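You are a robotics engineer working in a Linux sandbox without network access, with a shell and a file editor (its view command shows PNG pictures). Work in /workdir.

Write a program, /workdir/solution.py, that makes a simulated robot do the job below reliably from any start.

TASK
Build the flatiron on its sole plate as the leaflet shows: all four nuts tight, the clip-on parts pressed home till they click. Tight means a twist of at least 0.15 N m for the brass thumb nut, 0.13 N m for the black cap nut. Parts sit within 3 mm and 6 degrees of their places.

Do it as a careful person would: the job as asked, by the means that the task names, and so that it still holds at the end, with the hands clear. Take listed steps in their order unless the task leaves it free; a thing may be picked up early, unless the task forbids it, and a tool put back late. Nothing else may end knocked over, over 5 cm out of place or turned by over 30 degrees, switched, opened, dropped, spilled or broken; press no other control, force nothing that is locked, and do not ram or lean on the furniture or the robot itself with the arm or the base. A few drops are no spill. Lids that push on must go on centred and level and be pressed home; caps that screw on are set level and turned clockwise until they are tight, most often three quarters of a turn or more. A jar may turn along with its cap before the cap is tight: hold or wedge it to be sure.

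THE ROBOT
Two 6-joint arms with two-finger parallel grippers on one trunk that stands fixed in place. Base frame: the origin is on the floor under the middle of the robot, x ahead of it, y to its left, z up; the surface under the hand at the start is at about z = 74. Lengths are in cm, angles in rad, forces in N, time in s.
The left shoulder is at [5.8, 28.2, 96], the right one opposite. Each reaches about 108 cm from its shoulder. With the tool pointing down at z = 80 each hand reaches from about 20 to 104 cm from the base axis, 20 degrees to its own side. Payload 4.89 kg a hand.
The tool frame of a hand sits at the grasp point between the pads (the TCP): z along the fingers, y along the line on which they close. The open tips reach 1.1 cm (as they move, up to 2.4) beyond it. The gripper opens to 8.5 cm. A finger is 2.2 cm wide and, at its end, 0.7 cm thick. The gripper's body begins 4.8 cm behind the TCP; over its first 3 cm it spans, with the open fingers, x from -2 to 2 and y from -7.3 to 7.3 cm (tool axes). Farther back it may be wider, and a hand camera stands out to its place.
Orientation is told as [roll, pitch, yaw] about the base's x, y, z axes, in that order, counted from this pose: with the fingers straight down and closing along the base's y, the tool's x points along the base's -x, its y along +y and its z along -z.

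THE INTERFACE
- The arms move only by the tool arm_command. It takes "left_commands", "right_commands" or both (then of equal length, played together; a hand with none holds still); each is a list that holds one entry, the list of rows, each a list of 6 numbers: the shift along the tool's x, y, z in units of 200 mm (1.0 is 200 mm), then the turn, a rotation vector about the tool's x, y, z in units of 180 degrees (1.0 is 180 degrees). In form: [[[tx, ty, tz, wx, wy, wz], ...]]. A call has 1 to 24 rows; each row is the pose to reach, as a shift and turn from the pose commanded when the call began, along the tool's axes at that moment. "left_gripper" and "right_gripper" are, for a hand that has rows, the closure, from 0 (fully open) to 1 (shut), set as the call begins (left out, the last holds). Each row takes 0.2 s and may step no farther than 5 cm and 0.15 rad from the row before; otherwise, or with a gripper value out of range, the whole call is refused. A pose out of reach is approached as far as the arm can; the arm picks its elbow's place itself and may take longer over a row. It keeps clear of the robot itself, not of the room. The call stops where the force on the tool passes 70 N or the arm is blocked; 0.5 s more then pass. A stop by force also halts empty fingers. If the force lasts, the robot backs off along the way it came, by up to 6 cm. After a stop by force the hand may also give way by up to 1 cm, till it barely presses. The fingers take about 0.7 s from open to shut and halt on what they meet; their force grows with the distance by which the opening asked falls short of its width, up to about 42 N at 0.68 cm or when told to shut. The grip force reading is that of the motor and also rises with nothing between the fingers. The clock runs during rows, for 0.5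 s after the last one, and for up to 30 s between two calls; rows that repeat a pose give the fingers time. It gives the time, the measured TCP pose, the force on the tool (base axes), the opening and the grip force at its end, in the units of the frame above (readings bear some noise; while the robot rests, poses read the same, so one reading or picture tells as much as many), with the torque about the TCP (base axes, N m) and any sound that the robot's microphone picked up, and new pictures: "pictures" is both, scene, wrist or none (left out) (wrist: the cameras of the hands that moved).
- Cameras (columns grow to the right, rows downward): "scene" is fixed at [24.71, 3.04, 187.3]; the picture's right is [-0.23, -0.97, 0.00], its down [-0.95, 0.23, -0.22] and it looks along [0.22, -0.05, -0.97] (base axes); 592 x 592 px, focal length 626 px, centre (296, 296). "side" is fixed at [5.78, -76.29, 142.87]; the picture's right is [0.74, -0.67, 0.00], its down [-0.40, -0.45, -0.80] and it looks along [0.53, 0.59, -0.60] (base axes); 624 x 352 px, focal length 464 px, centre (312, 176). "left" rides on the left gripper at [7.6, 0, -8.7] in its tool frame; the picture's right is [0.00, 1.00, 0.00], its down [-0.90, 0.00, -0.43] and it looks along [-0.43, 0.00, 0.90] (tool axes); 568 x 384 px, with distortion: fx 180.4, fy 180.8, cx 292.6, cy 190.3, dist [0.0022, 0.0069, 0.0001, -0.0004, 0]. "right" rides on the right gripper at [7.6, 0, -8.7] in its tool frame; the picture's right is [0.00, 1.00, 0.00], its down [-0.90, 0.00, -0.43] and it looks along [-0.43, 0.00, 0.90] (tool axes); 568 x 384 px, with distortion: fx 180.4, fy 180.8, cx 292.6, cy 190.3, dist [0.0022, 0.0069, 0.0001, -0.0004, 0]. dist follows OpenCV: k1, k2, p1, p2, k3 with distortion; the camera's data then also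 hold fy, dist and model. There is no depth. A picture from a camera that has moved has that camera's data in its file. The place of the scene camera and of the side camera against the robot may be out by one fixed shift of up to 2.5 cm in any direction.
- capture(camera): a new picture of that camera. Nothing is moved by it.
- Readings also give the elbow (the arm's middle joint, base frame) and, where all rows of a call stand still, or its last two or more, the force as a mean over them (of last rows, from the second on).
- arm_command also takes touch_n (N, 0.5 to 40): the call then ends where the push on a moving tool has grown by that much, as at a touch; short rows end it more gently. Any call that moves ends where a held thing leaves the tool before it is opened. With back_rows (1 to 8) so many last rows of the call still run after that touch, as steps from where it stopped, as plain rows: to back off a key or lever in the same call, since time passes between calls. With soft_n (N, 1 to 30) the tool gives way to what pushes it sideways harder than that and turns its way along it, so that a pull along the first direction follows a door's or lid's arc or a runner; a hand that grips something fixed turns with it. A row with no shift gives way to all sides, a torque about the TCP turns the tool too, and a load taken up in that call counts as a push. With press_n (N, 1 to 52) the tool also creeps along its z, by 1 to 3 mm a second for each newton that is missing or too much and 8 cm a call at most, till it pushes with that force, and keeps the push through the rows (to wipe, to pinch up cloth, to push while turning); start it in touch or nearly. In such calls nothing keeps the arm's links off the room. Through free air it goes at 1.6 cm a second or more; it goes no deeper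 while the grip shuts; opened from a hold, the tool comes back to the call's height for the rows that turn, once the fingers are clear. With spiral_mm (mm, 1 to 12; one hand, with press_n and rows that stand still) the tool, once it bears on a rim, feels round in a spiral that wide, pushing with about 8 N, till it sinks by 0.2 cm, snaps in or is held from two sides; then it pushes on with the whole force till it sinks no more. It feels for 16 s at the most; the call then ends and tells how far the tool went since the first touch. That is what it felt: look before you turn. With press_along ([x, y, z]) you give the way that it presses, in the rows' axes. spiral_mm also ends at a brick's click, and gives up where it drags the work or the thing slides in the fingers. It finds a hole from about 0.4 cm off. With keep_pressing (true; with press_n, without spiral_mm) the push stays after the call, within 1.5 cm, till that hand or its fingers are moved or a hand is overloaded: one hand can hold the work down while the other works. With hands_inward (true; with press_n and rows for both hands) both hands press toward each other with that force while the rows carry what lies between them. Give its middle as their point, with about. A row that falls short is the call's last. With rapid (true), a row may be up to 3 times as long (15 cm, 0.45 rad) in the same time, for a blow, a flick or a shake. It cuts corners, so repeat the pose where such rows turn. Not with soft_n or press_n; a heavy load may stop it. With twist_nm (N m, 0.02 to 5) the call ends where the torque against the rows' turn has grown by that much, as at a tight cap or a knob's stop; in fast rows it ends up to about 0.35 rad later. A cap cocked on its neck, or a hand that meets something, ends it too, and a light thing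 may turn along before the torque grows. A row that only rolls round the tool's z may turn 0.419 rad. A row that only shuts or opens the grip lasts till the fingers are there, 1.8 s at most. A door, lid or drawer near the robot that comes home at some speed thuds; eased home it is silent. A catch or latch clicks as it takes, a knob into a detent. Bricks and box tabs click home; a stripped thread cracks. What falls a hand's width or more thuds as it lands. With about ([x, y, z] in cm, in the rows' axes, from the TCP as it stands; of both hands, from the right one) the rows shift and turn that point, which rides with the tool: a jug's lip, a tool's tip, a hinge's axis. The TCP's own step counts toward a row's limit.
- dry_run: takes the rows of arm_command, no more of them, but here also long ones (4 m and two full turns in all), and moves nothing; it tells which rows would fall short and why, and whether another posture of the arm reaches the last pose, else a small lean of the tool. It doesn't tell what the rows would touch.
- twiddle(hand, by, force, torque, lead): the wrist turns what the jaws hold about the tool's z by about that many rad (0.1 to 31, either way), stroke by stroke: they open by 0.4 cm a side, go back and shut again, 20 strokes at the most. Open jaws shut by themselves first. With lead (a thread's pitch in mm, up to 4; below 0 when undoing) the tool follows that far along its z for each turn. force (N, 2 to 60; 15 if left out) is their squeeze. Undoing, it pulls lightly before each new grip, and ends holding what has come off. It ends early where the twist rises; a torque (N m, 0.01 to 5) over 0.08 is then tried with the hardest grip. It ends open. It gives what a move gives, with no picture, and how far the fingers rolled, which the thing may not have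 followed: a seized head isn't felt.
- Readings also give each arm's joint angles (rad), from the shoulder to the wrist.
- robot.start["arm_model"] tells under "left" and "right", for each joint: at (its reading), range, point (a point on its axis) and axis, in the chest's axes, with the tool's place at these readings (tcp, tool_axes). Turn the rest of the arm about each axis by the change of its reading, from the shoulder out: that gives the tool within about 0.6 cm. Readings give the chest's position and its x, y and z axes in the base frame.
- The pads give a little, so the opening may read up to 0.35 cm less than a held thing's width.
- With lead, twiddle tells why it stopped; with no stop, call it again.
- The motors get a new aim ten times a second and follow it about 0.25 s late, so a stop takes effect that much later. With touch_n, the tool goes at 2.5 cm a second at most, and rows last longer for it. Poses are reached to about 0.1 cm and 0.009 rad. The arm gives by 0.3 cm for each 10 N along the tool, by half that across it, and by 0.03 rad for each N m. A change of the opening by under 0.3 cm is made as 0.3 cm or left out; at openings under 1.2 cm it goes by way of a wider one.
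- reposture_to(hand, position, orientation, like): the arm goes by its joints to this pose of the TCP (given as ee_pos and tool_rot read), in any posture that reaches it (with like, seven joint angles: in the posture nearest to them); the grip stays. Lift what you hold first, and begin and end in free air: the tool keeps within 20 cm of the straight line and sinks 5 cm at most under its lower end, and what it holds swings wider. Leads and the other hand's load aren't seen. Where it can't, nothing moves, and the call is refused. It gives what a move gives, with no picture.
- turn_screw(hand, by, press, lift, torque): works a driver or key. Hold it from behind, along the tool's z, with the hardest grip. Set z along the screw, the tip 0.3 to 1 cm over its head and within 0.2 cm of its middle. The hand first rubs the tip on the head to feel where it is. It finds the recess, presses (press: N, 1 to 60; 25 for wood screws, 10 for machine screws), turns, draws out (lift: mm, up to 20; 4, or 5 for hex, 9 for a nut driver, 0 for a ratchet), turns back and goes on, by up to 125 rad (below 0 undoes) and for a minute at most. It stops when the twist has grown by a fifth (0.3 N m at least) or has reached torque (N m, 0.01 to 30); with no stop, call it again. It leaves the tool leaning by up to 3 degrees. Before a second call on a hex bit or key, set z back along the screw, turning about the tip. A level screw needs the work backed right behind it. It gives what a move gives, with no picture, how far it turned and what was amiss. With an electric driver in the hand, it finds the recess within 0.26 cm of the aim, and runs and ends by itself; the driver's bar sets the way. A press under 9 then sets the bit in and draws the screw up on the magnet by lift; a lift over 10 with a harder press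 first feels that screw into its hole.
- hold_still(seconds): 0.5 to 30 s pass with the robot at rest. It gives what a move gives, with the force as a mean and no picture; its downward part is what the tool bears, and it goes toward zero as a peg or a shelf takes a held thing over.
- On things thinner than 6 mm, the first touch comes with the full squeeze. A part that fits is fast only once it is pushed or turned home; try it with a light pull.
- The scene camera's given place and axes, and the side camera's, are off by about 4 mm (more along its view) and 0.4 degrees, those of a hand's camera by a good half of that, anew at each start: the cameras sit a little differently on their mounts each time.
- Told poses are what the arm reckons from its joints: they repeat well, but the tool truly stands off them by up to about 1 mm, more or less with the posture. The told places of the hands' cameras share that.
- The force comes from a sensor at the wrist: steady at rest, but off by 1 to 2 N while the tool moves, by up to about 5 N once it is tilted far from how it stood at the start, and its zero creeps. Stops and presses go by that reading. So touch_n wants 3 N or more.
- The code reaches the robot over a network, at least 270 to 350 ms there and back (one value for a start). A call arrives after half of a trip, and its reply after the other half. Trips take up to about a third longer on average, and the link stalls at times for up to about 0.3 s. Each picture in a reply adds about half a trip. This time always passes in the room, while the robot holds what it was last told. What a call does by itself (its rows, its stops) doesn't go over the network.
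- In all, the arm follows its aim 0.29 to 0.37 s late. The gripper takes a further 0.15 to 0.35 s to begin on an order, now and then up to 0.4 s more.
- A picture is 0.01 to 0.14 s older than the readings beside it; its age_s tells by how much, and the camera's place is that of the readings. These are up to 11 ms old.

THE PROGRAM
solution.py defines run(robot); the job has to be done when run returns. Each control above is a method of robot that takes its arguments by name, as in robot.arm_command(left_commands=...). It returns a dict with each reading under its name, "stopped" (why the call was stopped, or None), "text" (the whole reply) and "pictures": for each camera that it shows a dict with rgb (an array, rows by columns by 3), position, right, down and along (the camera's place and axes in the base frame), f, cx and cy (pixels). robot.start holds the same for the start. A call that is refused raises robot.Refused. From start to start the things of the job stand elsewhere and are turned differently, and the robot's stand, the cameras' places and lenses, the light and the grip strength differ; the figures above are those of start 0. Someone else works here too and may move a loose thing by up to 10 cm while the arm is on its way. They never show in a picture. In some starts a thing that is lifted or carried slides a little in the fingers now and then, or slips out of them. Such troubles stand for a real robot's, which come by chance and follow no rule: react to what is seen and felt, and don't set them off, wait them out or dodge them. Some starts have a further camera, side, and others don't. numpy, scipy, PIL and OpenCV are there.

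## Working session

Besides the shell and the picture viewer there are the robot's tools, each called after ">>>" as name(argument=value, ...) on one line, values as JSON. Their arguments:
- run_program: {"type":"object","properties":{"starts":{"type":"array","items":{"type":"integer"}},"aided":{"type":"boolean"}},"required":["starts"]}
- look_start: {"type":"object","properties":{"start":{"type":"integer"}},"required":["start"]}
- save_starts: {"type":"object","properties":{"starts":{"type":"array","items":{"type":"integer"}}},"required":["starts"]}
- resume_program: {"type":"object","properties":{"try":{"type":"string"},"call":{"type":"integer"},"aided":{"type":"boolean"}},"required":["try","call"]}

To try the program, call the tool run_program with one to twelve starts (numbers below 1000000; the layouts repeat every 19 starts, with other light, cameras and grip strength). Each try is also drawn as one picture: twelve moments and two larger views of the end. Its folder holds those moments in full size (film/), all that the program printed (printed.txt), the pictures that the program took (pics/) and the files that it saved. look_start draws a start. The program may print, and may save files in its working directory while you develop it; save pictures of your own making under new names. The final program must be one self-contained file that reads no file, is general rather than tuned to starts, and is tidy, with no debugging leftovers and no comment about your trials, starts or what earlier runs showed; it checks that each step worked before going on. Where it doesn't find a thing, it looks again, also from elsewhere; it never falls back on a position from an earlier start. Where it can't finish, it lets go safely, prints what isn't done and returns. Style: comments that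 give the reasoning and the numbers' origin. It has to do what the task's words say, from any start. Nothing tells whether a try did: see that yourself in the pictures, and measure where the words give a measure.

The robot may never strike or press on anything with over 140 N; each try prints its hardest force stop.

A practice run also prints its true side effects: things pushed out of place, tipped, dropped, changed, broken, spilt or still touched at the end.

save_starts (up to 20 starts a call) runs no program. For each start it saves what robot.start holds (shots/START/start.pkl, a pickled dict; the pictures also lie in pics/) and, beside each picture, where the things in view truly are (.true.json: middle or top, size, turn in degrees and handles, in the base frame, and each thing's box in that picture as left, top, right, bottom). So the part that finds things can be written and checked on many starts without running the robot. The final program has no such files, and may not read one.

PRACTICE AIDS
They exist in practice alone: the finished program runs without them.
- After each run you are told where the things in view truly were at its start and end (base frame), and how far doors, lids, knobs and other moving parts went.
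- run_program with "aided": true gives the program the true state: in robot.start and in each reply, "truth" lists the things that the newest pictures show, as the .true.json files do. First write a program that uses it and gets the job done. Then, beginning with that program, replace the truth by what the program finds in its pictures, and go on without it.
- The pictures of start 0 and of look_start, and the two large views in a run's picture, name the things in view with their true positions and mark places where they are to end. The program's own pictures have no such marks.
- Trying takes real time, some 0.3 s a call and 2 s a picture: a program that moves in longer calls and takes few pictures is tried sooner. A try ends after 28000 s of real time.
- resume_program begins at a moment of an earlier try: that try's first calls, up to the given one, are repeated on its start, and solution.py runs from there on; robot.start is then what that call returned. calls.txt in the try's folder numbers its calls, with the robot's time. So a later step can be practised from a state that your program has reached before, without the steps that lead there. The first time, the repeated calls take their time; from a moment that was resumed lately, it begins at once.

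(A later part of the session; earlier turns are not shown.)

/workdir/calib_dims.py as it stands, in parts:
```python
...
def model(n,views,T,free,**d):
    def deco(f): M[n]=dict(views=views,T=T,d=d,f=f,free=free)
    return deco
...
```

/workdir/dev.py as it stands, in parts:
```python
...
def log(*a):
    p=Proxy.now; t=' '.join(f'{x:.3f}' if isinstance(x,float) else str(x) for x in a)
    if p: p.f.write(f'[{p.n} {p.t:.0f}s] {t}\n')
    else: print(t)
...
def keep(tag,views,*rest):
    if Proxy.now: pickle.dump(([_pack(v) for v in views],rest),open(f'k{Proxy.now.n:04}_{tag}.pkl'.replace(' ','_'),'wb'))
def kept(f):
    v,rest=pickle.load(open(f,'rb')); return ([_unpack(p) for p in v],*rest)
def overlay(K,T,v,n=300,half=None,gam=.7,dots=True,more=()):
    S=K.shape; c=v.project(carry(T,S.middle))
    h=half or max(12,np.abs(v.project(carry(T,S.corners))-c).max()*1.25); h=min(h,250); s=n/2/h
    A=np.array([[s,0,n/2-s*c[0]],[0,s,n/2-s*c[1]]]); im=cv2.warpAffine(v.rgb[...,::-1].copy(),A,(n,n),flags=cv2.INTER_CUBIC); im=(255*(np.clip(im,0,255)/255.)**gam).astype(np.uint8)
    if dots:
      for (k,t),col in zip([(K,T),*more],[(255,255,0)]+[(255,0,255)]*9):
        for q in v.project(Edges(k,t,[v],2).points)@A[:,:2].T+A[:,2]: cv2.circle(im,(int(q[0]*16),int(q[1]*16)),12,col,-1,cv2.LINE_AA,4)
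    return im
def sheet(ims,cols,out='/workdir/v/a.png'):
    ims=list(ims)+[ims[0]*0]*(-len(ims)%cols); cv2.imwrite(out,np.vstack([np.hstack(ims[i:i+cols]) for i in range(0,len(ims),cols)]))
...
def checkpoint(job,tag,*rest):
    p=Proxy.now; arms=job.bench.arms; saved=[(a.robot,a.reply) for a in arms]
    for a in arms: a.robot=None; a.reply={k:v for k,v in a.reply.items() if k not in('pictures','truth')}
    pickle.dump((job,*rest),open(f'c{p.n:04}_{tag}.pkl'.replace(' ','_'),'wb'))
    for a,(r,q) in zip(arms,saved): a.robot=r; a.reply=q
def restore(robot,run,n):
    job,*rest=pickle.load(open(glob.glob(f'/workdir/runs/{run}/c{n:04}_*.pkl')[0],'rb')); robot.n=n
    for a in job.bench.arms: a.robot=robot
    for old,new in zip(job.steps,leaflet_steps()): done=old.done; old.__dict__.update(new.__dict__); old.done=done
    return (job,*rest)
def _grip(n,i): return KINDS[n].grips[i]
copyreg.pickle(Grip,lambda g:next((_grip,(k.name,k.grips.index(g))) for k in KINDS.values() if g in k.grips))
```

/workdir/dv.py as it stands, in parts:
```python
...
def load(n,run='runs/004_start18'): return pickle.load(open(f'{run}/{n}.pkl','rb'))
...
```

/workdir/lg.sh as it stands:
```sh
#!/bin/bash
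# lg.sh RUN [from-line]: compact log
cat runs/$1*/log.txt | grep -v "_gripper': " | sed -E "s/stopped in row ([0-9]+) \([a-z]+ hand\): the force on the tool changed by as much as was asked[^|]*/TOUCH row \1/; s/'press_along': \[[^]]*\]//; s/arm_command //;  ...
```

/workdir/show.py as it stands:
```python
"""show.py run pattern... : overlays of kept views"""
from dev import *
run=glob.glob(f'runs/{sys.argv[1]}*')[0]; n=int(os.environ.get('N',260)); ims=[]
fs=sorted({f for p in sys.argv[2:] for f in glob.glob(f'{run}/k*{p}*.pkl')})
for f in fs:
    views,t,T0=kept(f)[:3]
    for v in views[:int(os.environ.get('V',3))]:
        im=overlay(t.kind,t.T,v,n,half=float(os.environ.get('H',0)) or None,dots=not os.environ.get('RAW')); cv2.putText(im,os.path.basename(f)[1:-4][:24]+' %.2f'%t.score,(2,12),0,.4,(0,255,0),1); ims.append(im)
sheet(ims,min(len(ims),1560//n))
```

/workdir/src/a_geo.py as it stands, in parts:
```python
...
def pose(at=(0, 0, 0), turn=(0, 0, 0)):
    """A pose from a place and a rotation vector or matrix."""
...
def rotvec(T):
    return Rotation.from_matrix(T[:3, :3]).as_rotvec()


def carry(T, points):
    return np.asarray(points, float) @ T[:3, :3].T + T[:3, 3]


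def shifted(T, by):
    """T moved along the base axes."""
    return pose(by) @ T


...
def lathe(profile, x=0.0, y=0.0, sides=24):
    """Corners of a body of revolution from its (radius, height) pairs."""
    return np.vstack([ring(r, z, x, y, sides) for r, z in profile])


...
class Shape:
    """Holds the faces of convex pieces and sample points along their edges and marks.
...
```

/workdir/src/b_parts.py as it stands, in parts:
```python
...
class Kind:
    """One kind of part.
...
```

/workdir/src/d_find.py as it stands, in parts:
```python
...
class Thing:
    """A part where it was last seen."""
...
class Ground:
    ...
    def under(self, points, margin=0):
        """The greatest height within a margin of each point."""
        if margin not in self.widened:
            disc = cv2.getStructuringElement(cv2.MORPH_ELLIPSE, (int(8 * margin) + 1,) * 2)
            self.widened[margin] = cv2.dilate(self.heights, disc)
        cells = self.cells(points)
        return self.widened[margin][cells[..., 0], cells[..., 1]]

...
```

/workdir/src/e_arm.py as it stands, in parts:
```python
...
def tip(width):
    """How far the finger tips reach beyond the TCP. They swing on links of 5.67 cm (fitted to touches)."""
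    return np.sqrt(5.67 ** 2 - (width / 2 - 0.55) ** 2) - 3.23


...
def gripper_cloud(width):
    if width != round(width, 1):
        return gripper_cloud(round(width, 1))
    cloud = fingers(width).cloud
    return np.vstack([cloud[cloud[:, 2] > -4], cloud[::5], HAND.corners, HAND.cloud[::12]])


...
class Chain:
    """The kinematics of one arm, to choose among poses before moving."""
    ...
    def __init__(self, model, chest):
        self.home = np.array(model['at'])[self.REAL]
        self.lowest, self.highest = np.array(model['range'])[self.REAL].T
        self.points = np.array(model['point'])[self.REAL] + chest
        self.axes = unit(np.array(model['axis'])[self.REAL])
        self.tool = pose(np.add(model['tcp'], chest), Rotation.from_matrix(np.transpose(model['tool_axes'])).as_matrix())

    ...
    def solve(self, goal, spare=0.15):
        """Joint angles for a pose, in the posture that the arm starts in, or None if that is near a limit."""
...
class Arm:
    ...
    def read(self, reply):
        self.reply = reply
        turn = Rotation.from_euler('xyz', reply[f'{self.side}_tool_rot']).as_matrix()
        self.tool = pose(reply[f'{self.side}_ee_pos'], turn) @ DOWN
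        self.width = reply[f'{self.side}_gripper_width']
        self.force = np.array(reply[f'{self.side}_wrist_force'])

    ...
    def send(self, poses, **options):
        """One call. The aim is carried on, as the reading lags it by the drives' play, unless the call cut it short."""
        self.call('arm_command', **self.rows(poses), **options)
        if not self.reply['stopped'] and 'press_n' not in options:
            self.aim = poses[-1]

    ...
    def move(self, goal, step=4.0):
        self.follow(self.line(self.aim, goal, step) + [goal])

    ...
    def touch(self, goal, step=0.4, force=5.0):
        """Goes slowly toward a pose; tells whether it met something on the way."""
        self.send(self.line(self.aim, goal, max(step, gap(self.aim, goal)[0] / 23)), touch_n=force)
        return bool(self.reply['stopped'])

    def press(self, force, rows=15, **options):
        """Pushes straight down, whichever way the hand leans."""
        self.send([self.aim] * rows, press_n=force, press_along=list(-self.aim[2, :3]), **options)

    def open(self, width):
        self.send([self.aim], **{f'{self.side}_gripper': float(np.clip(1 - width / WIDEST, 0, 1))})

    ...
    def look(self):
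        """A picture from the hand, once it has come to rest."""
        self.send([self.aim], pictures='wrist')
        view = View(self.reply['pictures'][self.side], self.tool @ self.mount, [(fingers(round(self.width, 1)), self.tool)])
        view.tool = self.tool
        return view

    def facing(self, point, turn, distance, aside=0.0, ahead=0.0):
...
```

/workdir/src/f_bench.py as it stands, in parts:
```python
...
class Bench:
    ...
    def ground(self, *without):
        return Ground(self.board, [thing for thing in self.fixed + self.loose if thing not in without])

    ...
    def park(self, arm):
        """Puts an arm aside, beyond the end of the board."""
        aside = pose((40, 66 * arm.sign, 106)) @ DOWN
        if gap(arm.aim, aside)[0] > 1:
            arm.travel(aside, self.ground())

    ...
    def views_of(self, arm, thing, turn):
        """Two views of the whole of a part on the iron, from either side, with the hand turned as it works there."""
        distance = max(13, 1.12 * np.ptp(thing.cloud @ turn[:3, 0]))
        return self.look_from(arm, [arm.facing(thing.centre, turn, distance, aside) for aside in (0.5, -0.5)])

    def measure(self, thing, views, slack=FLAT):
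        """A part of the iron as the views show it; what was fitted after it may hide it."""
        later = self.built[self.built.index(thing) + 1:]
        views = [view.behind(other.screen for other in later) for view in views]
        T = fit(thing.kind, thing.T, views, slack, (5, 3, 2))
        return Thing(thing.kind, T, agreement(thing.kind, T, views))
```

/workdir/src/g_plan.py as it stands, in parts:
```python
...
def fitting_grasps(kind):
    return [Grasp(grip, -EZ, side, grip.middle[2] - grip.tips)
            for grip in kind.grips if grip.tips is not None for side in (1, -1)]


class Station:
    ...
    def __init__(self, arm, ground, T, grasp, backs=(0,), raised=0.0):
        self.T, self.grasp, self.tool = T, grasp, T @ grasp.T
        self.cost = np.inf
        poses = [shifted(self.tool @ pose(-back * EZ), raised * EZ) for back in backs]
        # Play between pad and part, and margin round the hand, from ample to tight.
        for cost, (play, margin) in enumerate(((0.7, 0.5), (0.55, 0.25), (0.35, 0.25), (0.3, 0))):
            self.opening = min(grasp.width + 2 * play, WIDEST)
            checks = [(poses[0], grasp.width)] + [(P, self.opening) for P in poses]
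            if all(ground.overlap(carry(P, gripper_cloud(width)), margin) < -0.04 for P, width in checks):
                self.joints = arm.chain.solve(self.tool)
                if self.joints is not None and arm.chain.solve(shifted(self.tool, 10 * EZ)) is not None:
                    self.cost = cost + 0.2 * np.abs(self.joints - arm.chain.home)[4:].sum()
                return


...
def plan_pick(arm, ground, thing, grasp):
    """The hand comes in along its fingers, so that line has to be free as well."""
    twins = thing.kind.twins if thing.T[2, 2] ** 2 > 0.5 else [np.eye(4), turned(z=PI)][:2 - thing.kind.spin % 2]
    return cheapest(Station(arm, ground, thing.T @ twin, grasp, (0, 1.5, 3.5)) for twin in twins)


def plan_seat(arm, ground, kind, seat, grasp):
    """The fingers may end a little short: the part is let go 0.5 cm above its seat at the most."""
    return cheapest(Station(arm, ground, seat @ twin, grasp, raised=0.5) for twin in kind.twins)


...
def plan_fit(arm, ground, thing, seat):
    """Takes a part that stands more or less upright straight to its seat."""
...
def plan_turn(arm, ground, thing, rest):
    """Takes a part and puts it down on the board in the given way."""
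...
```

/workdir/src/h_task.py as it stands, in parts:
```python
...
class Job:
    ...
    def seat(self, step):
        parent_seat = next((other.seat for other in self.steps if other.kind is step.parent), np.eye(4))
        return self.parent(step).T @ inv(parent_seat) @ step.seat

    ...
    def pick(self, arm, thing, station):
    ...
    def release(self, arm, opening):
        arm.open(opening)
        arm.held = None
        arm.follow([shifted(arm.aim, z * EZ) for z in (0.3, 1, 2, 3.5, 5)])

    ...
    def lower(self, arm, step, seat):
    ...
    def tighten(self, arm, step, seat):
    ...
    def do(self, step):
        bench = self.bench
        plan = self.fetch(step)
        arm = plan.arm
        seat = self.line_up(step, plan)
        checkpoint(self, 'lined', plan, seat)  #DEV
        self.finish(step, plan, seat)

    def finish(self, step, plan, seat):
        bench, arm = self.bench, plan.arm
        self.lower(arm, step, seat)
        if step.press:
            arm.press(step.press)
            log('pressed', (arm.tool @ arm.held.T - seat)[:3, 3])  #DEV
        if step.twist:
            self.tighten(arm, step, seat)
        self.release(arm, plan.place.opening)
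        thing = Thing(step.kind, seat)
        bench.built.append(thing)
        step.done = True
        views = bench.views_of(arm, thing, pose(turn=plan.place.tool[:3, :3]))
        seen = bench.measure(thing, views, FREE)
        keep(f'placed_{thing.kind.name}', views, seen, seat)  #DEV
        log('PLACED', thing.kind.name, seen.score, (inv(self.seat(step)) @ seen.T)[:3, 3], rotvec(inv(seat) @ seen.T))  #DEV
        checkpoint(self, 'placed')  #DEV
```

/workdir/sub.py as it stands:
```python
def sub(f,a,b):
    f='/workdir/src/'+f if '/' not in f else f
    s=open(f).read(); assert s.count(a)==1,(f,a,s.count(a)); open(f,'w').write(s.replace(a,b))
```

```bash
cd /workdir; python - <<'E'
from sub import sub
sub('e_arm.py',"""        self.points = np.array(model['point'])""","""        # Folded any farther at the elbow or the wrist, the arm would meet itself (found with dry_run).
        self.highest[2:4] = np.minimum(self.highest[2:4], (2.76, 4.65))
        self.points = np.array(model['point'])""")
sub('g_plan.py',"""                if self.joints is not None and arm.chain.solve(shifted(self.tool, 10 * EZ)) is not None:
""","""                around = poses[-1], shifted(poses[-1], 8 * EZ)
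                if self.joints is not None and all(arm.chain.solve(P, 0.06) is not None for P in around):
""")
E
cat > t26.py <<'E'
from dev import *
class R: pass
j,=restore(R,'017_start20',301); b=j.bench
views,found,T=kept(glob.glob('runs/017*/k*inspect_fuse*')[0])
th=[t for t in b.loose if t.kind is FUSE][0]; th.T=found.T; g=b.ground(th); print(found.T,b.board[:3,3])
st=j.steps[6]
for gr in fitting_grasps(FUSE):
    print(plan_pick(b.left,g,th,gr),plan_seat(b.left,g,FUSE,j.seat(st),gr))
    P=shifted(j.seat(st)@gr.T,.5*EZ)
    for w in(.88,1.48):
        c=carry(P,gripper_cloud(w)); d=g.under(c)-c[:,2]; print(w,d.max(),carry(inv(b.iron),c[d.argmax()]))
print(g.under(carry(th.T,np.mgrid[-1.5:1.6:.5,-1:1.1:.5,0:1].reshape(3,-1).T)).reshape(7,5))
E
python t26.py; RAW=1 H=40 python show.py 017 inspect_fuse hover_fuse placed_term
```

```text
[[-0.    -1.     0.    45.513]
 [ 1.    -0.    -0.    -0.493]
 [ 0.     0.     1.    76.177]
 [ 0.     0.     0.     1.   ]] [56.008 -3.437 74.87 ]
<dev.Station object at 0x7fc8a1c9f4d0> <dev.Station object at 0x7fc8a1c9f610>
0.88 -0.13980808218295238 [-0.918 -2.789  2.19 ]
1.48 -0.1424562115444843 [-2.568 -2.917  2.193]
<dev.Station object at 0x7fc8a1ca6650> <dev.Station object at 0x7fc8a19ad8c0>
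0.88 -0.13980808218295238 [-0.918 -2.789  2.19 ]
1.48 -0.1424562115444843 [-2.568 -2.917  2.193]
[[74.87 74.87 74.87 74.87 74.87]
 [74.87 74.87 74.87 74.87 74.87]
 [74.87 75.72 75.72 75.72 74.87]
 [74.87 75.72 75.72 75.72 74.87]
 [74.87 75.72 75.72 75.72 74.87]
 [74.87 74.87 74.87 74.87 74.87]
 [74.87 74.87 74.87 74.87 74.87]]
```

View /workdir/v/a.png

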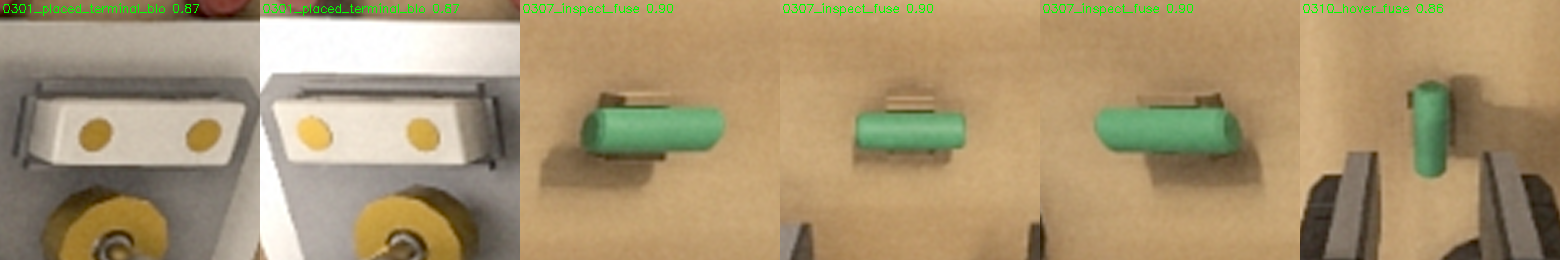

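```bash
cd /workdir; cat >> t26.py <<'E'
p=plan_fit(b.left,g,th,j.seat(st)); print(p.pick.tool,p.cost)
p=plan_turn(b.left,g,th,UPRIGHT); print(p.pick.tool,p.cost,p.pick.opening)
c=carry(p.pick.tool,gripper_cloud(.88)); print(c[c[:,2]<75.3])
E
python t26.py | tail -32; git status 2>&1 | head -1
```

```text
[[-0.    -1.     0.    45.513]
 [ 1.    -0.    -0.    -0.493]
 [ 0.     0.     1.    76.177]
 [ 0.     0.     0.     1.   ]] [56.008 -3.437 74.87 ]
<dev.Station object at 0x7fcd70d3f4d0> <dev.Station object at 0x7fcd70d3f610>
0.88 -0.13980808218295238 [-0.918 -2.789  2.19 ]
1.48 -0.1424562115444843 [-2.568 -2.917  2.193]
<dev.Station object at 0x7fcd70d46650> <dev.Station object at 0x7fcd70ad58c0>
0.88 -0.13980808218295238 [-0.918 -2.789  2.19 ]
1.48 -0.1424562115444843 [-2.568 -2.917  2.193]
[[74.87 74.87 74.87 74.87 74.87]
 [74.87 74.87 74.87 74.87 74.87]
 [74.87 75.72 75.72 75.72 74.87]
 [74.87 75.72 75.72 75.72 74.87]
 [74.87 75.72 75.72 75.72 74.87]
 [74.87 74.87 74.87 74.87 74.87]
 [74.87 74.87 74.87 74.87 74.87]]
[[-0.     1.    -0.    45.513]
 [ 1.     0.     0.    -0.493]
 [ 0.    -0.    -1.    78.416]
 [ 0.     0.     0.     1.   ]] 3.487598645658673
[[-0.     1.    -0.    45.513]
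 [ 1.     0.     0.    -0.493]
 [ 0.    -0.    -1.    78.366]
 [ 0.     0.     0.     1.   ]] 0.547961867037405 2.28
[]
bash: line 270: git: command not found
```

```bash
cd /workdir; python - <<'E'
from sub import sub
sub('e_arm.py','''        """Pushes straight down, whichever way the hand leans."""
        self.send([self.aim] * rows, press_n=force, press_along=list(-self.aim[2, :3]), **options)
''','''        """Pushes straight down, whichever way the hand leans, and eases off again.

        The arm gives by 0.03 cm for each newton, so its aim ends that much deeper than the tool.
        """
        self.send([self.aim] * rows, press_n=force, press_along=list(-self.aim[2, :3]), **options)
        self.aim = shifted(self.tool, -0.03 * max(self.force[2], 0) * EZ)
        self.send([self.tool] * 2)
''')
sub('e_arm.py','''        self.send([self.aim], pictures='wrist')
''','''        self.send([self.aim], pictures='wrist')
        if (np.array(gap(self.tool, self.aim)) > (0.12, 0.012)).any():  # more than play: contact has shifted the aim
            log('resync', (self.tool - self.aim)[:3, 3], gap(self.tool, self.aim)[1])  #DEV
            self.aim = self.tool
''')
sub('e_arm.py','''        self.reply = reply
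''','''        self.reply = reply
        self.clicks = getattr(self, 'clicks', 0) + any(word in str(reply.get('heard')) for word in ('snap', 'click'))
        if 'heard' in reply['text']: log('keys', [k for k in reply if not k.startswith(('left', 'right'))], repr(reply.get('heard')))  #DEV
''')
s=open('src/h_task.py').read()
a=s.index('    def finish(self')
s=s[:a]+'''    def press_home(self, arm, step, clicks):
        for force in (15, 30, 48):
            if arm.clicks == clicks:
                arm.press(force)
                log('pressed', force, arm.tool[:3, 3], arm.clicks - clicks)  #DEV

    def push_top(self, arm, step, seat, clicks):
        top = carry(seat, step.kind.shape.corners)[:, 2].max()
        arm.open(0)
        tool = pose((*seat[:2, 3], top + tip(0)), arm.aim[:3, :3])
        arm.move(shifted(tool, 1.5 * EZ))
        arm.touch(shifted(tool, -0.3 * EZ), 0.15)
        log('top', arm.tool[:3, 3] - tool[:3, 3])  #DEV
        self.press_home(arm, step, clicks)
        arm.move(shifted(arm.aim, 4 * EZ))
        arm.open(3)

    def finish(self, step, plan, seat):
        bench, arm = self.bench, plan.arm
        clicks = arm.clicks
        self.lower(arm, step, seat)
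        if step.press and step.kind is not FUSE:
            self.press_home(arm, step, clicks)
            log('home', (arm.tool @ arm.held.T - seat)[:3, 3])  #DEV
        if step.twist:
            self.tighten(arm, step, seat)
        self.release(arm, plan.place.opening)
        if step.kind is FUSE:
            self.push_top(arm, step, seat, clicks)
        thing = Thing(step.kind, seat)
        bench.built.append(thing)
        step.done = True
        views = bench.views_of(arm, thing, pose(turn=plan.place.tool[:3, :3]))
        seen = bench.measure(thing, views, FREE)
        keep(f'placed_{thing.kind.name}', views, seen, seat)  #DEV
        log('PLACED', thing.kind.name, seen.score, (inv(self.seat(step)) @ seen.T)[:3, 3], rotvec(inv(seat) @ seen.T))  #DEV
        checkpoint(self, 'placed')  #DEV
'''
open('src/h_task.py','w').write(s)
sub('./dev.py',"    for a in job.bench.arms: a.robot=robot\n","    for a in job.bench.arms:\n        a.robot=robot\n        if hasattr(robot,'start'): a.chain=Chain(pickle.load(open('/workdir/shots/0/start.pkl','rb'))['arm_model'][a.side] if 'arm_model' not in robot.start else robot.start['arm_model'][a.side],robot.start['chest position']) if False else a.chain; a.chain.highest[2:4]=np.minimum(a.chain.highest[2:4],(2.76,4.65)); a.clicks=0\n")
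E
python - <<'E'
s=open('/workdir/dev.py').read()
a=s.index("        if hasattr(robot,'start'): a.chain="); b=s.index("\n",a)
s=s[:a]+"        a.chain.highest[2:4]=np.minimum(a.chain.highest[2:4],(2.76,4.65)); a.clicks=0"+s[b:]
open('/workdir/dev.py','w').write(s)
E
tail -3 runs/017*/calls.txt; grep -c . runs/017*/calls.txt; sed -n '250,256p' runs/017*/calls.txt | cut -c1-150; ls runs/017*/c0*
cat > solution.py <<'E'
import sys; sys.path.insert(0,'/workdir')
from dev import *
@guarded
def run(robot):
    j,=restore(robot,'016_start20',252); b=j.bench
    for step in j.steps:
        if not step.done: j.do(step)
    for a in b.arms: b.park(a)
E
```

```text
571 978.5 s arm_command
572 980.1 s arm_command
573 981.7 s arm_command
573
250 768.5 s arm_command
251 770.2 s arm_command
252 771.4 s arm_command
253 772.0 s dry_run
254 772.3 s dry_run
255 772.6 s dry_run
256 773.0 s dry_run
runs/017_start20/c0293_lined.pkl
runs/017_start20/c0301_placed.pkl
```

>>> resume_program(try="016_start20", call=252, aided=true)

```text
start 20: the program ran to its end; ended at 1944 s after 425 calls; force stops 0; side effects: di handle is still touched; di lens is still touched; picture: runs/018_start20/film.png
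truly, at the start (base frame, cm): heating element middle [45.0, 26.3, 76.0], turned -90.0 degrees; insulating plate middle [55.5, 26.3, 76.0], turned -90.0 degrees; pressure plate middle [57.3, 15.3, 75.5], turned 54.0 degrees; steel cover middle [69.8, -27.4, 76.6], turned 92.0 degrees; handle deck middle [53.8, -32.4, 76.1], turned -90.0 degrees; brass thumb nut middle [48.3, -0.3, 75.4], turned 177.0 degrees; brass thumb nut middle [41.5, -4.0, 75.4], turned -115.0 degrees; thermal fuse middle [45.5, -0.5, 76.1], turned -90.0 degrees; terminal block middle [41.0, 10.9, 75.4], turned 161.0 degrees; thermostat middle [46.8, -16.3, 75.8], turned 177.0 degrees; black cap nut middle [70.0, 18.2, 75.7], turned 108.0 degrees; black cap nut middle [65.4, -10.4, 75.7], turned 93.0 degrees; heat dial middle [47.6, -7.0, 75.5], turned -16.0 degrees; iron handle middle [38.4, -34.4, 76.3], turned 87.0 degrees; heel rest middle [71.5, -11.1, 75.6], turned 169.0 degrees; cord guard middle [53.1, -16.8, 75.6], turned -77.0 degrees
truly, at the end (base frame, cm): heating element middle [57.5, -2.7, 75.8], turned -89.0 degrees; insulating plate middle [57.5, -2.7, 76.2], turned -90.0 degrees; pressure plate middle [57.4, -2.7, 77.0], turned -90.0 degrees; steel cover middle [57.6, -3.9, 77.4], turned -90.0 degrees; handle deck middle [57.6, -3.4, 79.5], turned -90.0 degrees; brass thumb nut middle [57.5, -7.1, 77.6], turned 144.0 degrees; brass thumb nut middle [57.5, 1.7, 77.6], turned -145.0 degrees; thermal fuse middle [55.3, -0.7, 77.4], turned -90.0 degrees; terminal block middle [57.4, 4.0, 77.7], turned -90.0 degrees; thermostat middle [57.4, -2.7, 79.0], turned -90.0 degrees; black cap nut middle [57.5, -7.1, 80.6], turned 96.0 degrees; black cap nut middle [57.5, 1.7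, 80.6], turned 73.0 degrees; heat dial middle [57.4, -2.7, 80.6], turned -89.0 degrees; iron handle middle [57.6, -1.9, 82.6], turned -90.0 degrees; heel rest middle [71.6, -11.0, 75.6], turned 169.0 degrees; cord guard middle [53.4, -16.7, 75.6], turned -6.0 degrees
crash
```

```bash
cd /workdir; W=210 ./lg.sh 018 | grep -v "touch_n': 5.0} .*\] $" | tail -n +12
```

```text
  [295 867s] {'press_n': 12, , 'spiral_mm': 3} -> [57.45, 4.16, 80.18] w=3.4 F=[0.3, -1.2, 1.8] M=[0.03, 0.04, -0.01] the left tool went since the first touch: [-0.08, 0.27, -0.27] | stopped in row 15 (left han
[296 869s] spiralled [-0.033  0.172  0.098] [ 0.8 -1.1  1.4]
  [297 873s] {'press_n': 15, } -> [57.47, 4.11, 80.05] w=3.4 F=[-2.2, -1.8, 16.6] M=[0.12, 0.09, -0.01] heard: snap
[297 873s] keys ['stopped', 'text', 't', 'chest position', 'chest axes', 'heard', 'truth', 'pictures'] 'snap'
[298 874s] pressed 15 [57.48  4.11 80.06] 1
[298 874s] home [ 0.01   0.122 -0.032]
[302 881s] resync [-0.004  0.094 -0.186] 0.003
[304 884s] PLACED terminal block 0.932 [-0.168  0.037  0.053] [ 0.041 -0.01   0.01 ]
[306 888s] resync [-0.076 -0.051  0.09 ] 0.004
[310 894s] inspect fuse 0.860 was 0.749 moved 0.055 [45.515 -0.481 76.165] tilt 0.000
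[313 900s] resync [ 0.055  0.031 -0.104] 0.004
[313 900s] hover fuse 0.876 [ 0.    -0.016 -0.   ]
[317 908s] held fuse 0.573 0.613 shift [0.001 0.002 0.036] turn [-0. -0.  0.]
[321 914s] parent pressure plate 0.522 [57.484 -2.508 76.409] [0.035 0.153 0.004] -1.571
[323 918s] held fuse 0.568 0.596 shift [ 0.005 -0.002  0.023] turn [ 0.    -0.005 -0.   ]
  [327 925s] {'touch_n': 5.0} -> [55.32, -0.61, 80.11] w=0.88 F=[-0.3, -0.9, 0.9] M=[0.05, -0.08, 0.02] TOUCH row 10
[327 925s] lowered [-0.015 -0.092  0.357] [-0.3 -0.9  0.9]
  [332 935s] {'touch_n': 5.0} -> [55.34, -0.5, 80.65] w=0.0 F=[0.3, -0.7, 1.2] M=[0.07, 0.0, -0.01] TOUCH row 11
[332 935s] top [0.005 0.007 0.352]
  [333 939s] {'press_n': 15, } -> [55.42, -0.48, 80.56] w=0.0 F=[-3.2, 1.8, 14.2] M=[0.07, 0.05, -0.01] 
[334 940s] pressed 15 [55.43 -0.48 80.58] 0
  [335 944s] {'press_n': 30, } -> [55.43, -0.53, 80.17] w=0.0 F=[-4.4, 2.8, 32.1] M=[0.15, 0.11, -0.01] heard: snap
[335 944s] keys ['stopped', 'text', 't', 'chest position', 'chest axes', 'heard', 'truth', 'pictures'] 'snap'
[336 945s] pressed 30 [55.42 -0.54 80.2 ] 1
[340 952s] resync [-0.05   0.036 -0.349] 0.010
[342 956s] PLACED fuse 0.660 [0.097 0.015 0.065] [0.484 0.009 0.002]
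[345 963s] resync [-0.12  -0.039 -0.152] 0.009
[349 969s] inspect thermostat 0.824 was 0.776 moved 0.020 [ 46.8   -16.356  75.805] tilt 90.000
[352 976s] hover thermostat 0.712 [ 0.034  0.036 -0.   ]
[356 984s] held thermostat 0.571 0.612 shift [-0.     0.    -0.045] turn [0.001 0.012 0.   ]
[367 1010s] resync [-0.072 -0.013  0.109] 0.004
[367 1010s] inspect thermostat 0.734 was 0.824 moved 0.015 [ 43.018 -14.463  76.77 ] tilt 0.000
[370 1016s] hover thermostat 0.883 [-0.042 -0.015  0.   ]
[374 1024s] held thermostat 0.602 0.619 shift [-0.011 -0.009  0.019] turn [ 0.002  0.007 -0.001]
[378 1032s] parent pressure plate 0.334 [57.524 -2.537 76.287] [ 0.04  -0.029 -0.122] -1.574
[380 1036s] held thermostat 0.725 0.746 shift [-0.013  0.006  0.044] turn [-0.001  0.004 -0.002]
  [384 1043s] {'touch_n': 5.0} -> [57.5, -2.56, 80.18] w=2.6 F=[-0.1, -0.5, 1.6] M=[0.06, -0.02, 0.01] TOUCH row 11
[384 1043s] lowered [-0.021 -0.017  0.16 ] [-0.1 -0.5  1.6]
  [385 1047s] {'press_n': 15, } -> [57.55, -2.54, 80.16] w=2.6 F=[-0.3, -1.1, 14.1] M=[0.01, 0.1, 0.02] 
[386 1049s] pressed 15 [57.51 -2.54 80.17] 0
  [387 1053s] {'press_n': 30, } -> [57.6, -2.51, 80.13] w=2.6 F=[-3.9, -3.4, 29.5] M=[-0.03, 0.18, 0.03] 
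[388 1054s] pressed 30 [57.6  -2.51 80.15] 0
  [389 1058s] {'press_n': 48, } -> [57.64, -2.56, 79.78] w=2.6 F=[-7.8, -5.8, 48.1] M=[-0.2, 0.34, 0.08] heard: snap
[389 1058s] keys ['stopped', 'text', 't', 'chest position', 'chest axes', 'heard', 'truth', 'pictures'] 'snap'
[390 1059s] pressed 48 [57.64 -2.57 79.79] 1
[390 1059s] home [ 0.129 -0.027 -0.23 ]
[394 1066s] resync [-0.146 -0.022 -0.595] 0.005
[396 1069s] resync [-0.141 -0.002  0.045] 0.006
[396 1069s] PLACED thermostat 0.748 [-0.001 -0.008  0.067] [ 0.011 -0.     0.006]
[398 1073s] resync [-0.027 -0.089 -0.098] 0.003
[402 1079s] inspect cover 0.527 was 0.547 moved 0.040 [ 69.825 -27.353  76.591] tilt 0.000
[405 1085s] hover cover 0.613 [ 0.001  0.004 -0.   ]
[409 1093s] held cover 0.283 0.484 shift [-0.008  0.016  0.142] turn [-0.031 -0.136 -0.001]
[414 1108s] parent sole plate 0.948 [57.588 -2.685 75.572] [ 0.146  0.002 -0.007] -1.571
[416 1112s] held cover 0.568 0.601 shift [ 0.042  0.03  -0.009] turn [ 0.011 -0.012  0.004]
  [420 1122s] {'touch_n': 5.0} -> [57.65, -4.57, 79.41] w=7.76 F=[0.6, -0.2, 0.4] M=[0.04, 0.06, -0.01] TOUCH row 24
[420 1122s] lowered [0.018 0.022 0.087] [ 0.6 -0.2  0.4]
[426 1132s] PLACED cover 0.669 [-0.076  0.104  0.013] [ 0.011 -0.003  0.006]
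[428 1135s] resync [-0.08  -0.034 -0.125] 0.008
[432 1141s] inspect deck 1.020 was 1.002 moved 0.027 [ 53.847 -32.385  76.159] tilt 0.001
[435 1147s] hover deck 1.071 [-0.009 -0.005 -0.   ]
[439 1155s] held deck 0.833 1.019 shift [-0.034  0.019  0.026] turn [-0.002  0.007  0.001]
[441 1160s] resync [0.148 0.005 0.028] 0.007
[443 1163s] parent cover 0.712 [57.646 -2.604 75.568] [ 0.058  0.081 -0.004] -1.566
[445 1167s] held deck 1.039 1.072 shift [0.042 0.007 0.007] turn [-0.002 -0.007 -0.001]
  [449 1174s] {'touch_n': 5.0} -> [57.66, -1.63, 82.79] w=6.0 F=[-0.2, -0.2, -0.6] M=[0.02, 0.08, -0.05] TOUCH row 9
[449 1174s] lowered [ 0.003 -0.042  1.622] [-0.2 -0.2 -0.6]
  [450 1192s] {'press_n': 12, , 'spiral_mm': 3} -> [57.62, -1.83, 81.19] w=6.0 F=[-8.8, -6.0, 9.3] M=[-0.15, -0.21, -0.23] the right tool went since the first touch: [-0.04, -0.26, 0.0]
[451 1194s] spiralled [-0.047 -0.201  0.061] [-7.7 -3.9  4.9]
[455 1200s] resync [ 0.211  0.25  -0.099] 0.009
[457 1203s] PLACED deck 0.735 [ 0.222 -0.002  0.022] [ 0.008 -0.004  0.   ]
[460 1210s] resync [ 0.009  0.327 -0.15 ] 0.008
[464 1216s] inspect cap nut 0.700 was 0.692 moved 0.071 [70.035 18.259 75.736] tilt 0.000
[467 1222s] hover cap nut 0.709 [-0.034 -0.008 -0.   ]
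[471 1230s] held cap nut 0.491 0.532 shift [0.007 0.001 0.006] turn [-0.     0.003  0.   ]
[475 1239s] parent deck 0.951 [57.627 -2.783 79.163] [-0.02  -0.178  0.095] -1.564
[477 1243s] held cap nut 0.734 0.731 shift [ 0.008  0.    -0.014] turn [-0.     0.005  0.   ]
  [481 1249s] {'touch_n': 5.0} -> [57.65, -7.22, 83.5] w=1.88 F=[-0.4, -0.7, 1.1] M=[0.1, 0.02, 0.0] TOUCH row 9
[481 1249s] lowered [-0.023 -0.036  0.93 ] [-0.4 -0.7  1.1]
  [482 1255s] {'press_n': 12, , 'spiral_mm': 3} -> [57.61, -7.18, 83.02] w=1.88 F=[-1.8, -0.2, 2.5] M=[0.07, -0.11, 0.0] the left tool went since the first touch: [-0.03, 0.01, -0.46] | stopped in row 15 (left 
[483 1257s] spiralled [-0.106  0.01   0.451] [-1.3 -0.4  1.3]
  [488 1305s] twiddle {'by': 12.0, 'lead': 0.8, 'torque': 0.195} -> [57.58, -7.17, 82.81] w=2.88 F=[0.0, -0.8, 0.5] M=[0.08, 0.01, -0.01] fingers rolled: 12.008 | strokes: 5
  [493 1357s] twiddle {'by': 12.0, 'lead': 0.8, 'torque': 0.195} -> [57.51, -7.13, 82.95] w=2.84 F=[0.3, -1.0, 0.7] M=[0.12, 0.06, -0.02] fingers rolled: 12.008 | strokes: 5
  [496 1405s] twiddle {'by': 12.0, 'lead': 0.8, 'torque': 0.195} -> [57.47, -7.18, 82.87] w=2.8 F=[0.1, -1.1, 0.7] M=[0.13, 0.04, -0.01] fingers rolled: 12.008 | strokes: 5
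  [501 1430s] twiddle {'by': 12.0, 'lead': 0.8, 'torque': 0.195} -> [57.54, -7.14, 82.94] w=2.8 F=[0.5, -1.3, 0.6] M=[0.16, 0.09, -0.03] fingers rolled: 1.396 | strokes: 3 | stopped: the twist at the wrist rose
[508 1441s] PLACED cap nut 0.827 [-0.033 -0.159 -0.01 ] [-0.015  0.008 -0.032]
[511 1448s] resync [-0.101  0.084 -0.004] 0.003
[515 1454s] inspect cap nut 0.689 was 0.717 moved 0.047 [ 65.447 -10.349  75.697] tilt 0.000
[518 1460s] hover cap nut 0.730 [-0.022  0.008 -0.   ]
[522 1468s] held cap nut 0.485 0.499 shift [-0.009  0.008  0.009] turn [-0.    -0.002 -0.   ]
[526 1475s] parent deck 0.880 [57.613 -2.712 79.069] [-0.014  0.071 -0.095] -1.569
[528 1479s] held cap nut 0.722 0.724 shift [ 0.002  0.006 -0.001] turn [-0.     0.001 -0.   ]
  [531 1484s] {'touch_n': 5.0} -> [57.58, 1.68, 83.47] w=1.88 F=[0.3, -0.1, 0.7] M=[0.07, 0.11, 0.01] TOUCH row 10
[531 1484s] lowered [-0.018  0.005  0.941] [ 0.3 -0.1  0.7]
  [532 1490s] {'press_n': 12, , 'spiral_mm': 3} -> [57.61, 1.68, 82.99] w=1.88 F=[-0.9, 0.0, 1.3] M=[0.01, -0.03, 0.0] the right tool went since the first touch: [0.0, 0.02, -0.48] | stopped in row 15 (right ha
[533 1492s] spiralled [-0.001 -0.011  0.461] [-0.2  0.1  0.8]
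  [538 1540s] twiddle {'by': 12.0, 'lead': 0.8, 'torque': 0.195} -> [57.55, 1.69, 82.78] w=2.8 F=[0.0, -0.4, 0.0] M=[0.07, 0.0, 0.0] fingers rolled: 12.008 | strokes: 5
  [543 1591s] twiddle {'by': 12.0, 'lead': 0.8, 'torque': 0.195} -> [57.56, 1.71, 82.8] w=2.84 F=[0.3, -0.5, 0.2] M=[0.1, 0.03, 0.01] fingers rolled: 12.008 | strokes: 5
  [548 1642s] twiddle {'by': 12.0, 'lead': 0.8, 'torque': 0.195} -> [57.61, 1.71, 82.7] w=2.88 F=[0.3, 0.0, 0.3] M=[0.02, 0.03, 0.0] fingers rolled: 12.008 | strokes: 5
  [553 1668s] twiddle {'by': 12.0, 'lead': 0.8, 'torque': 0.195} -> [57.61, 1.71, 82.87] w=2.8 F=[-0.1, 0.1, 0.4] M=[0.01, -0.02, -0.01] fingers rolled: 1.868 | strokes: 3 | stopped: the twist at the wrist rose
[559 1678s] PLACED cap nut 0.798 [-0.025 -0.001  0.027] [-0.002 -0.001 -0.15 ]
[565 1688s] inspect dial 0.978 was 1.085 moved 0.062 [47.629 -6.958 75.52 ] tilt 0.000
[568 1695s] hover dial 0.961 [ 0.026  0.016 -0.   ]
[572 1703s] held dial 0.767 1.095 shift [-0.004  0.012 -0.023] turn [ 0.001  0.068 -0.   ]
[576 1711s] parent deck 0.771 [57.68  -2.686 79.093] [0.067 0.026 0.024] -1.578
[578 1715s] held dial 1.218 1.202 shift [ 0.02   0.004 -0.028] turn [ 0.     0.008 -0.001]
  [582 1721s] {'touch_n': 5.0} -> [57.67, -2.58, 83.46] w=3.96 F=[0.0, -0.2, 0.4] M=[0.04, 0.01, 0.0] TOUCH row 6
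[582 1721s] lowered [ 0.092 -0.043  1.092] [ 0.  -0.2  0.4]
  [583 1734s] {'press_n': 12, , 'spiral_mm': 3} -> [57.44, -2.45, 82.61] w=3.96 F=[-0.2, -0.2, 2.5] M=[0.05, 0.04, 0.02] the right tool went since the first touch: [-0.25, 0.12, -0.86] | stopped in row 15 (righ
[584 1735s] spiralled [-0.11   0.113  0.251] [-0.1 -0.2  1. ]
  [585 1739s] {'press_n': 15, } -> [57.47, -2.46, 82.6] w=3.96 F=[-3.3, -2.7, 14.2] M=[0.05, 0.07, 0.01] 
[586 1740s] pressed 15 [57.47 -2.46 82.61] 0
  [587 1744s] {'press_n': 30, } -> [57.47, -2.44, 82.57] w=3.96 F=[-7.3, -4.7, 29.6] M=[-0.12, 0.08, 0.01] 
[588 1746s] pressed 30 [57.46 -2.44 82.59] 0
  [589 1750s] {'press_n': 48, } -> [57.47, -2.42, 82.16] w=3.96 F=[-10.1, -7.3, 46.0] M=[-0.22, 0.48, -0.01] heard: snap
[589 1750s] keys ['stopped', 'text', 't', 'chest position', 'chest axes', 'heard', 'truth', 'pictures'] 'snap'
[590 1751s] pressed 48 [57.47 -2.42 82.17] 1
[590 1751s] home [-0.104  0.125 -0.199]
[594 1758s] resync [-0.078 -0.034 -0.71 ] 0.005
[596 1761s] PLACED dial 0.931 [-0.113 -0.092  0.035] [0.023 0.051 0.021]
[602 1771s] inspect handle 0.618 was 0.589 moved 0.089 [ 38.421 -34.403  76.246] tilt 90.000
[605 1779s] hover handle 0.561 [0.007 0.016 0.   ]
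[611 1793s] held handle 0.325 0.406 shift [ 0.     0.017 -0.068] turn [ 0.003  0.005 -0.002]
[618 1804s] meeting 0.639 [-0.077  0.268  0.23 ] [-0.002 -0.005  0.001]
[624 1817s] held handle 0.441 0.471 shift [ 0.052 -0.012  0.058] turn [-0.007 -0.017  0.005]
[629 1827s] parent deck 0.713 [57.743 -2.645 79.123] [0.064 0.041 0.03 ] -1.569
[631 1831s] held handle 0.405 0.466 shift [-0.017  0.023  0.146] turn [ 0.008  0.039 -0.004]
  [635 1837s] {'touch_n': 5.0} -> [57.68, -4.04, 87.39] w=2.8 F=[-0.7, -1.1, 1.9] M=[0.07, -0.08, -0.02] TOUCH row 7
[635 1837s] lowered [0.006 0.006 0.892] [-0.7 -1.1  1.9]
  [636 1840s] {'press_n': 12, , 'spiral_mm': 3} -> [57.7, -4.09, 86.82] w=2.8 F=[-0.8, -1.6, 2.7] M=[0.2, -0.08, -0.01] the left tool went since the first touch: [0.02, -0.06, -0.52] | stopped in row 12 (left h
[637 1842s] spiralled [ 0.083 -0.141  0.3  ] [-0.5 -1.5  1.6]
  [638 1846s] {'press_n': 15, } -> [57.76, -4.12, 86.83] w=2.8 F=[-2.4, -1.6, 15.6] M=[0.3, 0.09, 0.09] 
[639 1847s] pressed 15 [57.76 -4.12 86.84] 0
  [640 1851s] {'press_n': 30, } -> [57.77, -4.15, 86.8] w=2.8 F=[-5.0, -0.1, 29.9] M=[0.47, 0.26, 0.07] 
[641 1852s] pressed 30 [57.77 -4.12 86.83] 0
  [642 1856s] {'press_n': 48, } -> [57.75, -4.14, 86.52] w=2.8 F=[-8.9, 3.7, 46.5] M=[0.27, 0.33, -0.01] heard: snap
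[642 1856s] keys ['stopped', 'text', 't', 'chest position', 'chest axes', 'heard', 'truth', 'pictures'] 'snap'
[643 1858s] pressed 48 [57.74 -4.13 86.52] 1
[643 1858s] home [ 0.139 -0.238 -0.008]
[647 1865s] resync [-0.025 -0.001 -0.831] 0.006
[649 1868s] PLACED handle 0.640 [ 0.022 -0.016  0.03 ] [ 0.003  0.    -0.006]
[652 1874s] resync [0.134 0.025 0.069] 0.003
[656 1880s] inspect lamp 0.817 was 0.709 moved 0.118 [40.773 -9.951 75.585] tilt 0.000
[659 1888s] hover lamp 0.801 [-0.014 -0.005 -0.   ]
[663 1896s] held lamp 0.487 0.536 shift [0.002 0.005 0.039] turn [ 0.    -0.002  0.   ]
[667 1905s] parent handle 0.453 [57.736 -2.664 79.754] [ 0.084 -0.019 -0.048] -1.570
[669 1909s] held lamp 0.529 0.508 shift [-0.007  0.003  0.008] turn [-0.    -0.001  0.   ]
  [673 1916s] {'touch_n': 5.0} -> [57.77, -9.19, 88.34] w=1.36 F=[0.5, -0.4, 0.4] M=[0.11, 0.06, 0.03] TOUCH row 11
[673 1916s] lowered [ 0.004 -0.038  0.484] [ 0.5 -0.4  0.4]
  [674 1923s] {'press_n': 12, , 'spiral_mm': 3} -> [57.7, -9.08, 88.36] w=1.36 F=[0.0, -1.0, 0.1] M=[0.05, -0.02, 0.0] the right tool went since the first touch: [-0.05, 0.1, 0.04] | stopped in row 15 (right ha
[675 1924s] spiralled [-0.039  0.051  0.504] [ 0.6 -1.3 -0.5]
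  [676 1942s] {'press_n': 12, , 'spiral_mm': 3} -> [57.52, -9.22, 88.35] w=1.36 F=[8.0, -9.6, 7.6] M=[0.02, -0.21, -0.02] the right tool went since the first touch: [-0.2, -0.12, 0.0]
[677 1944s] spiralled [-0.224 -0.029  0.524] [ 6.3 -8.8  4.4]
[677 1944s] CRASH Traceback (most recent call last):
  File "/workdir/dev.py", line 48, in run
  try: f(Proxy(robot))
  ~^^^^^^^^^^^^^^
  File "solution.py", line 7, in run
  if not step.done: j.do(step)
  ~~~~^^^^^^
  File "/workdir/src/h_task.py", line 225, in do
  self.finish(step, plan, seat)
  ~~~~~~~~~~~^^^^^^^^^^^^^^^^^^
  File "/workdir/src/h_task.py", line 247, in finish
  self.lower(arm, step, seat)
  ~~~~~~~~~~^^^^^^^^^^^^^^^^^
  File "/workdir/src/h_task.py", line 205, in lower
  raise Trouble(f'the {step.kind.name} does not go in')
dev.Trouble: the lamp does not go in
```

```bash
cd /workdir
grep "spiral_mm" runs/018*/log.txt | sed -E "s/.*M=\[[^]]*\]//" | cut -c1-330; grep -c . runs/018*/calls.txt; head -2 runs/018*/calls.txt; tail -1 runs/018*/calls.txt; ls runs/018*/c0*; N=310 V=2 python show.py 018 parent_handle placed_handle placed_dial 0669_held placed_fuse
```

```text
 the left tool went since the first touch: [-0.08, 0.27, -0.27] | stopped in row 15 (left hand): it sank and bears again, or is held from two sides; the commanded pose is now the measured one
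 the right tool went since the first touch: [-0.04, -0.26, 0.0]
 the left tool went since the first touch: [-0.03, 0.01, -0.46] | stopped in row 15 (left hand): it sank and bears again, or is held from two sides; the commanded pose is now the measured one
 the right tool went since the first touch: [0.0, 0.02, -0.48] | stopped in row 15 (right hand): it sank and bears again, or is held from two sides; the commanded pose is now the measured one
 the right tool went since the first touch: [-0.25, 0.12, -0.86] | stopped in row 15 (right hand): it sank and bears again, or is held from two sides; the commanded pose is now the measured one
 the left tool went since the first touch: [0.02, -0.06, -0.52] | stopped in row 12 (left hand): it sank and bears again, or is held from two sides; the commanded pose is now the measured one
 the right tool went since the first touch: [-0.05, 0.1, 0.04] | stopped in row 15 (right hand): it sank and bears again, or is held from two sides; the commanded pose is now the measured one
 the right tool went since the first touch: [-0.2, -0.12, 0.0]
677
1 2.1 s arm_command
2 3.3 s arm_command
677 1943.5 s arm_command
runs/018_start20/c0293_lined.pkl
runs/018_start20/c0304_placed.pkl
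runs/018_start20/c0326_lined.pkl
runs/018_start20/c0342_placed.pkl
runs/018_start20/c0383_lined.pkl
runs/018_start20/c0396_placed.pkl
runs/018_start20/c0419_lined.pkl
runs/018_start20/c0426_placed.pkl
runs/018_start20/c0448_lined.pkl
runs/018_start20/c0457_placed.pkl
runs/018_start20/c0480_lined.pkl
runs/018_start20/c0508_placed.pkl
runs/018_start20/c0530_lined.pkl
runs/018_start20/c0559_placed.pkl
runs/018_start20/c0581_lined.pkl
runs/018_start20/c0596_placed.pkl
runs/018_start20/c0634_lined.pkl
runs/018_start20/c0649_placed.pkl
runs/018_start20/c0672_lined.pkl
```

View /workdir/v/a.png

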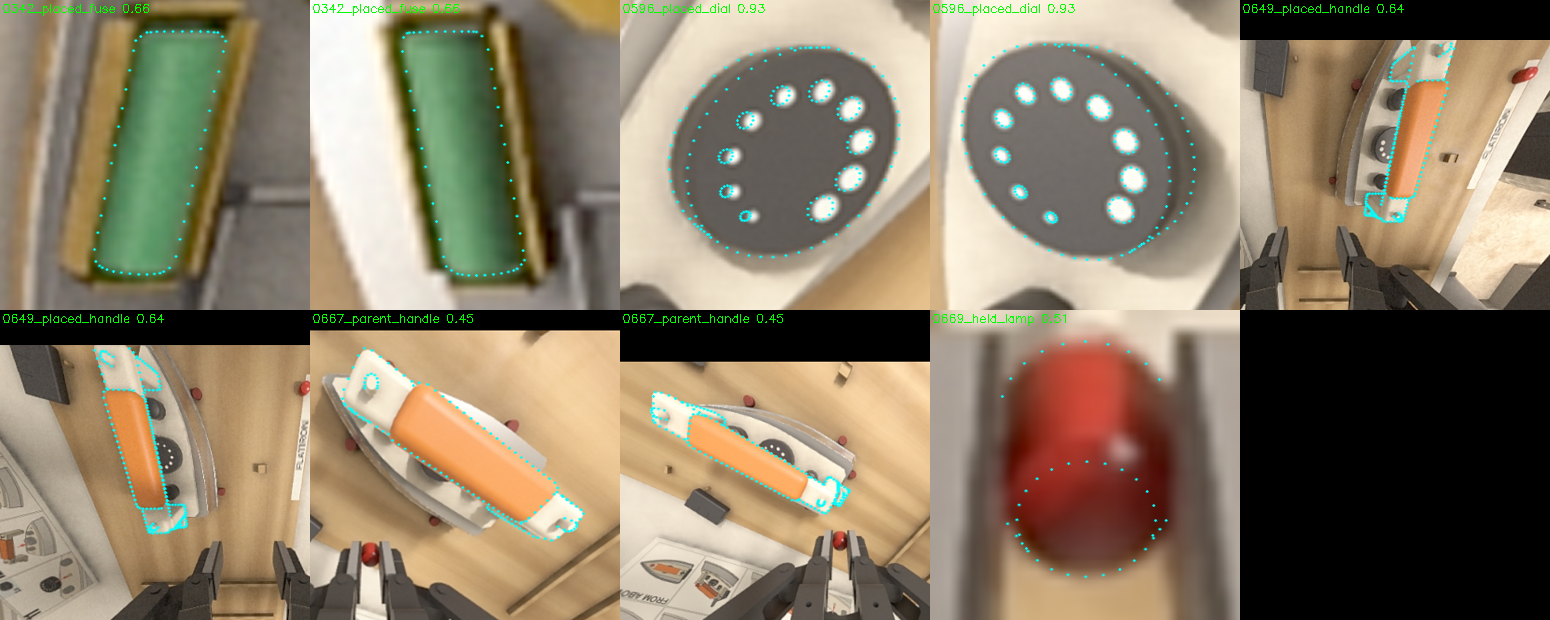

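```bash
cd /workdir; cat > t27.py <<'E'
from dev import *
ims=[]
for f in ('k0649_placed_handle','k0667_parent_handle'):
    views,t,T0=kept(f'runs/018_start20/{f}.pkl')
    for x in (6.5,-6.6):
      K=Kind('p',Shape([lathe([(0.29, 5.45), (0.29, 6.15)], x, sides=12)]),['cream'])
      for v in views: ims.append(overlay(K,t.T,v,380,half=32,gam=1.6))
sheet(ims,4)
E
python t27.py
```

```text
(no output)
```

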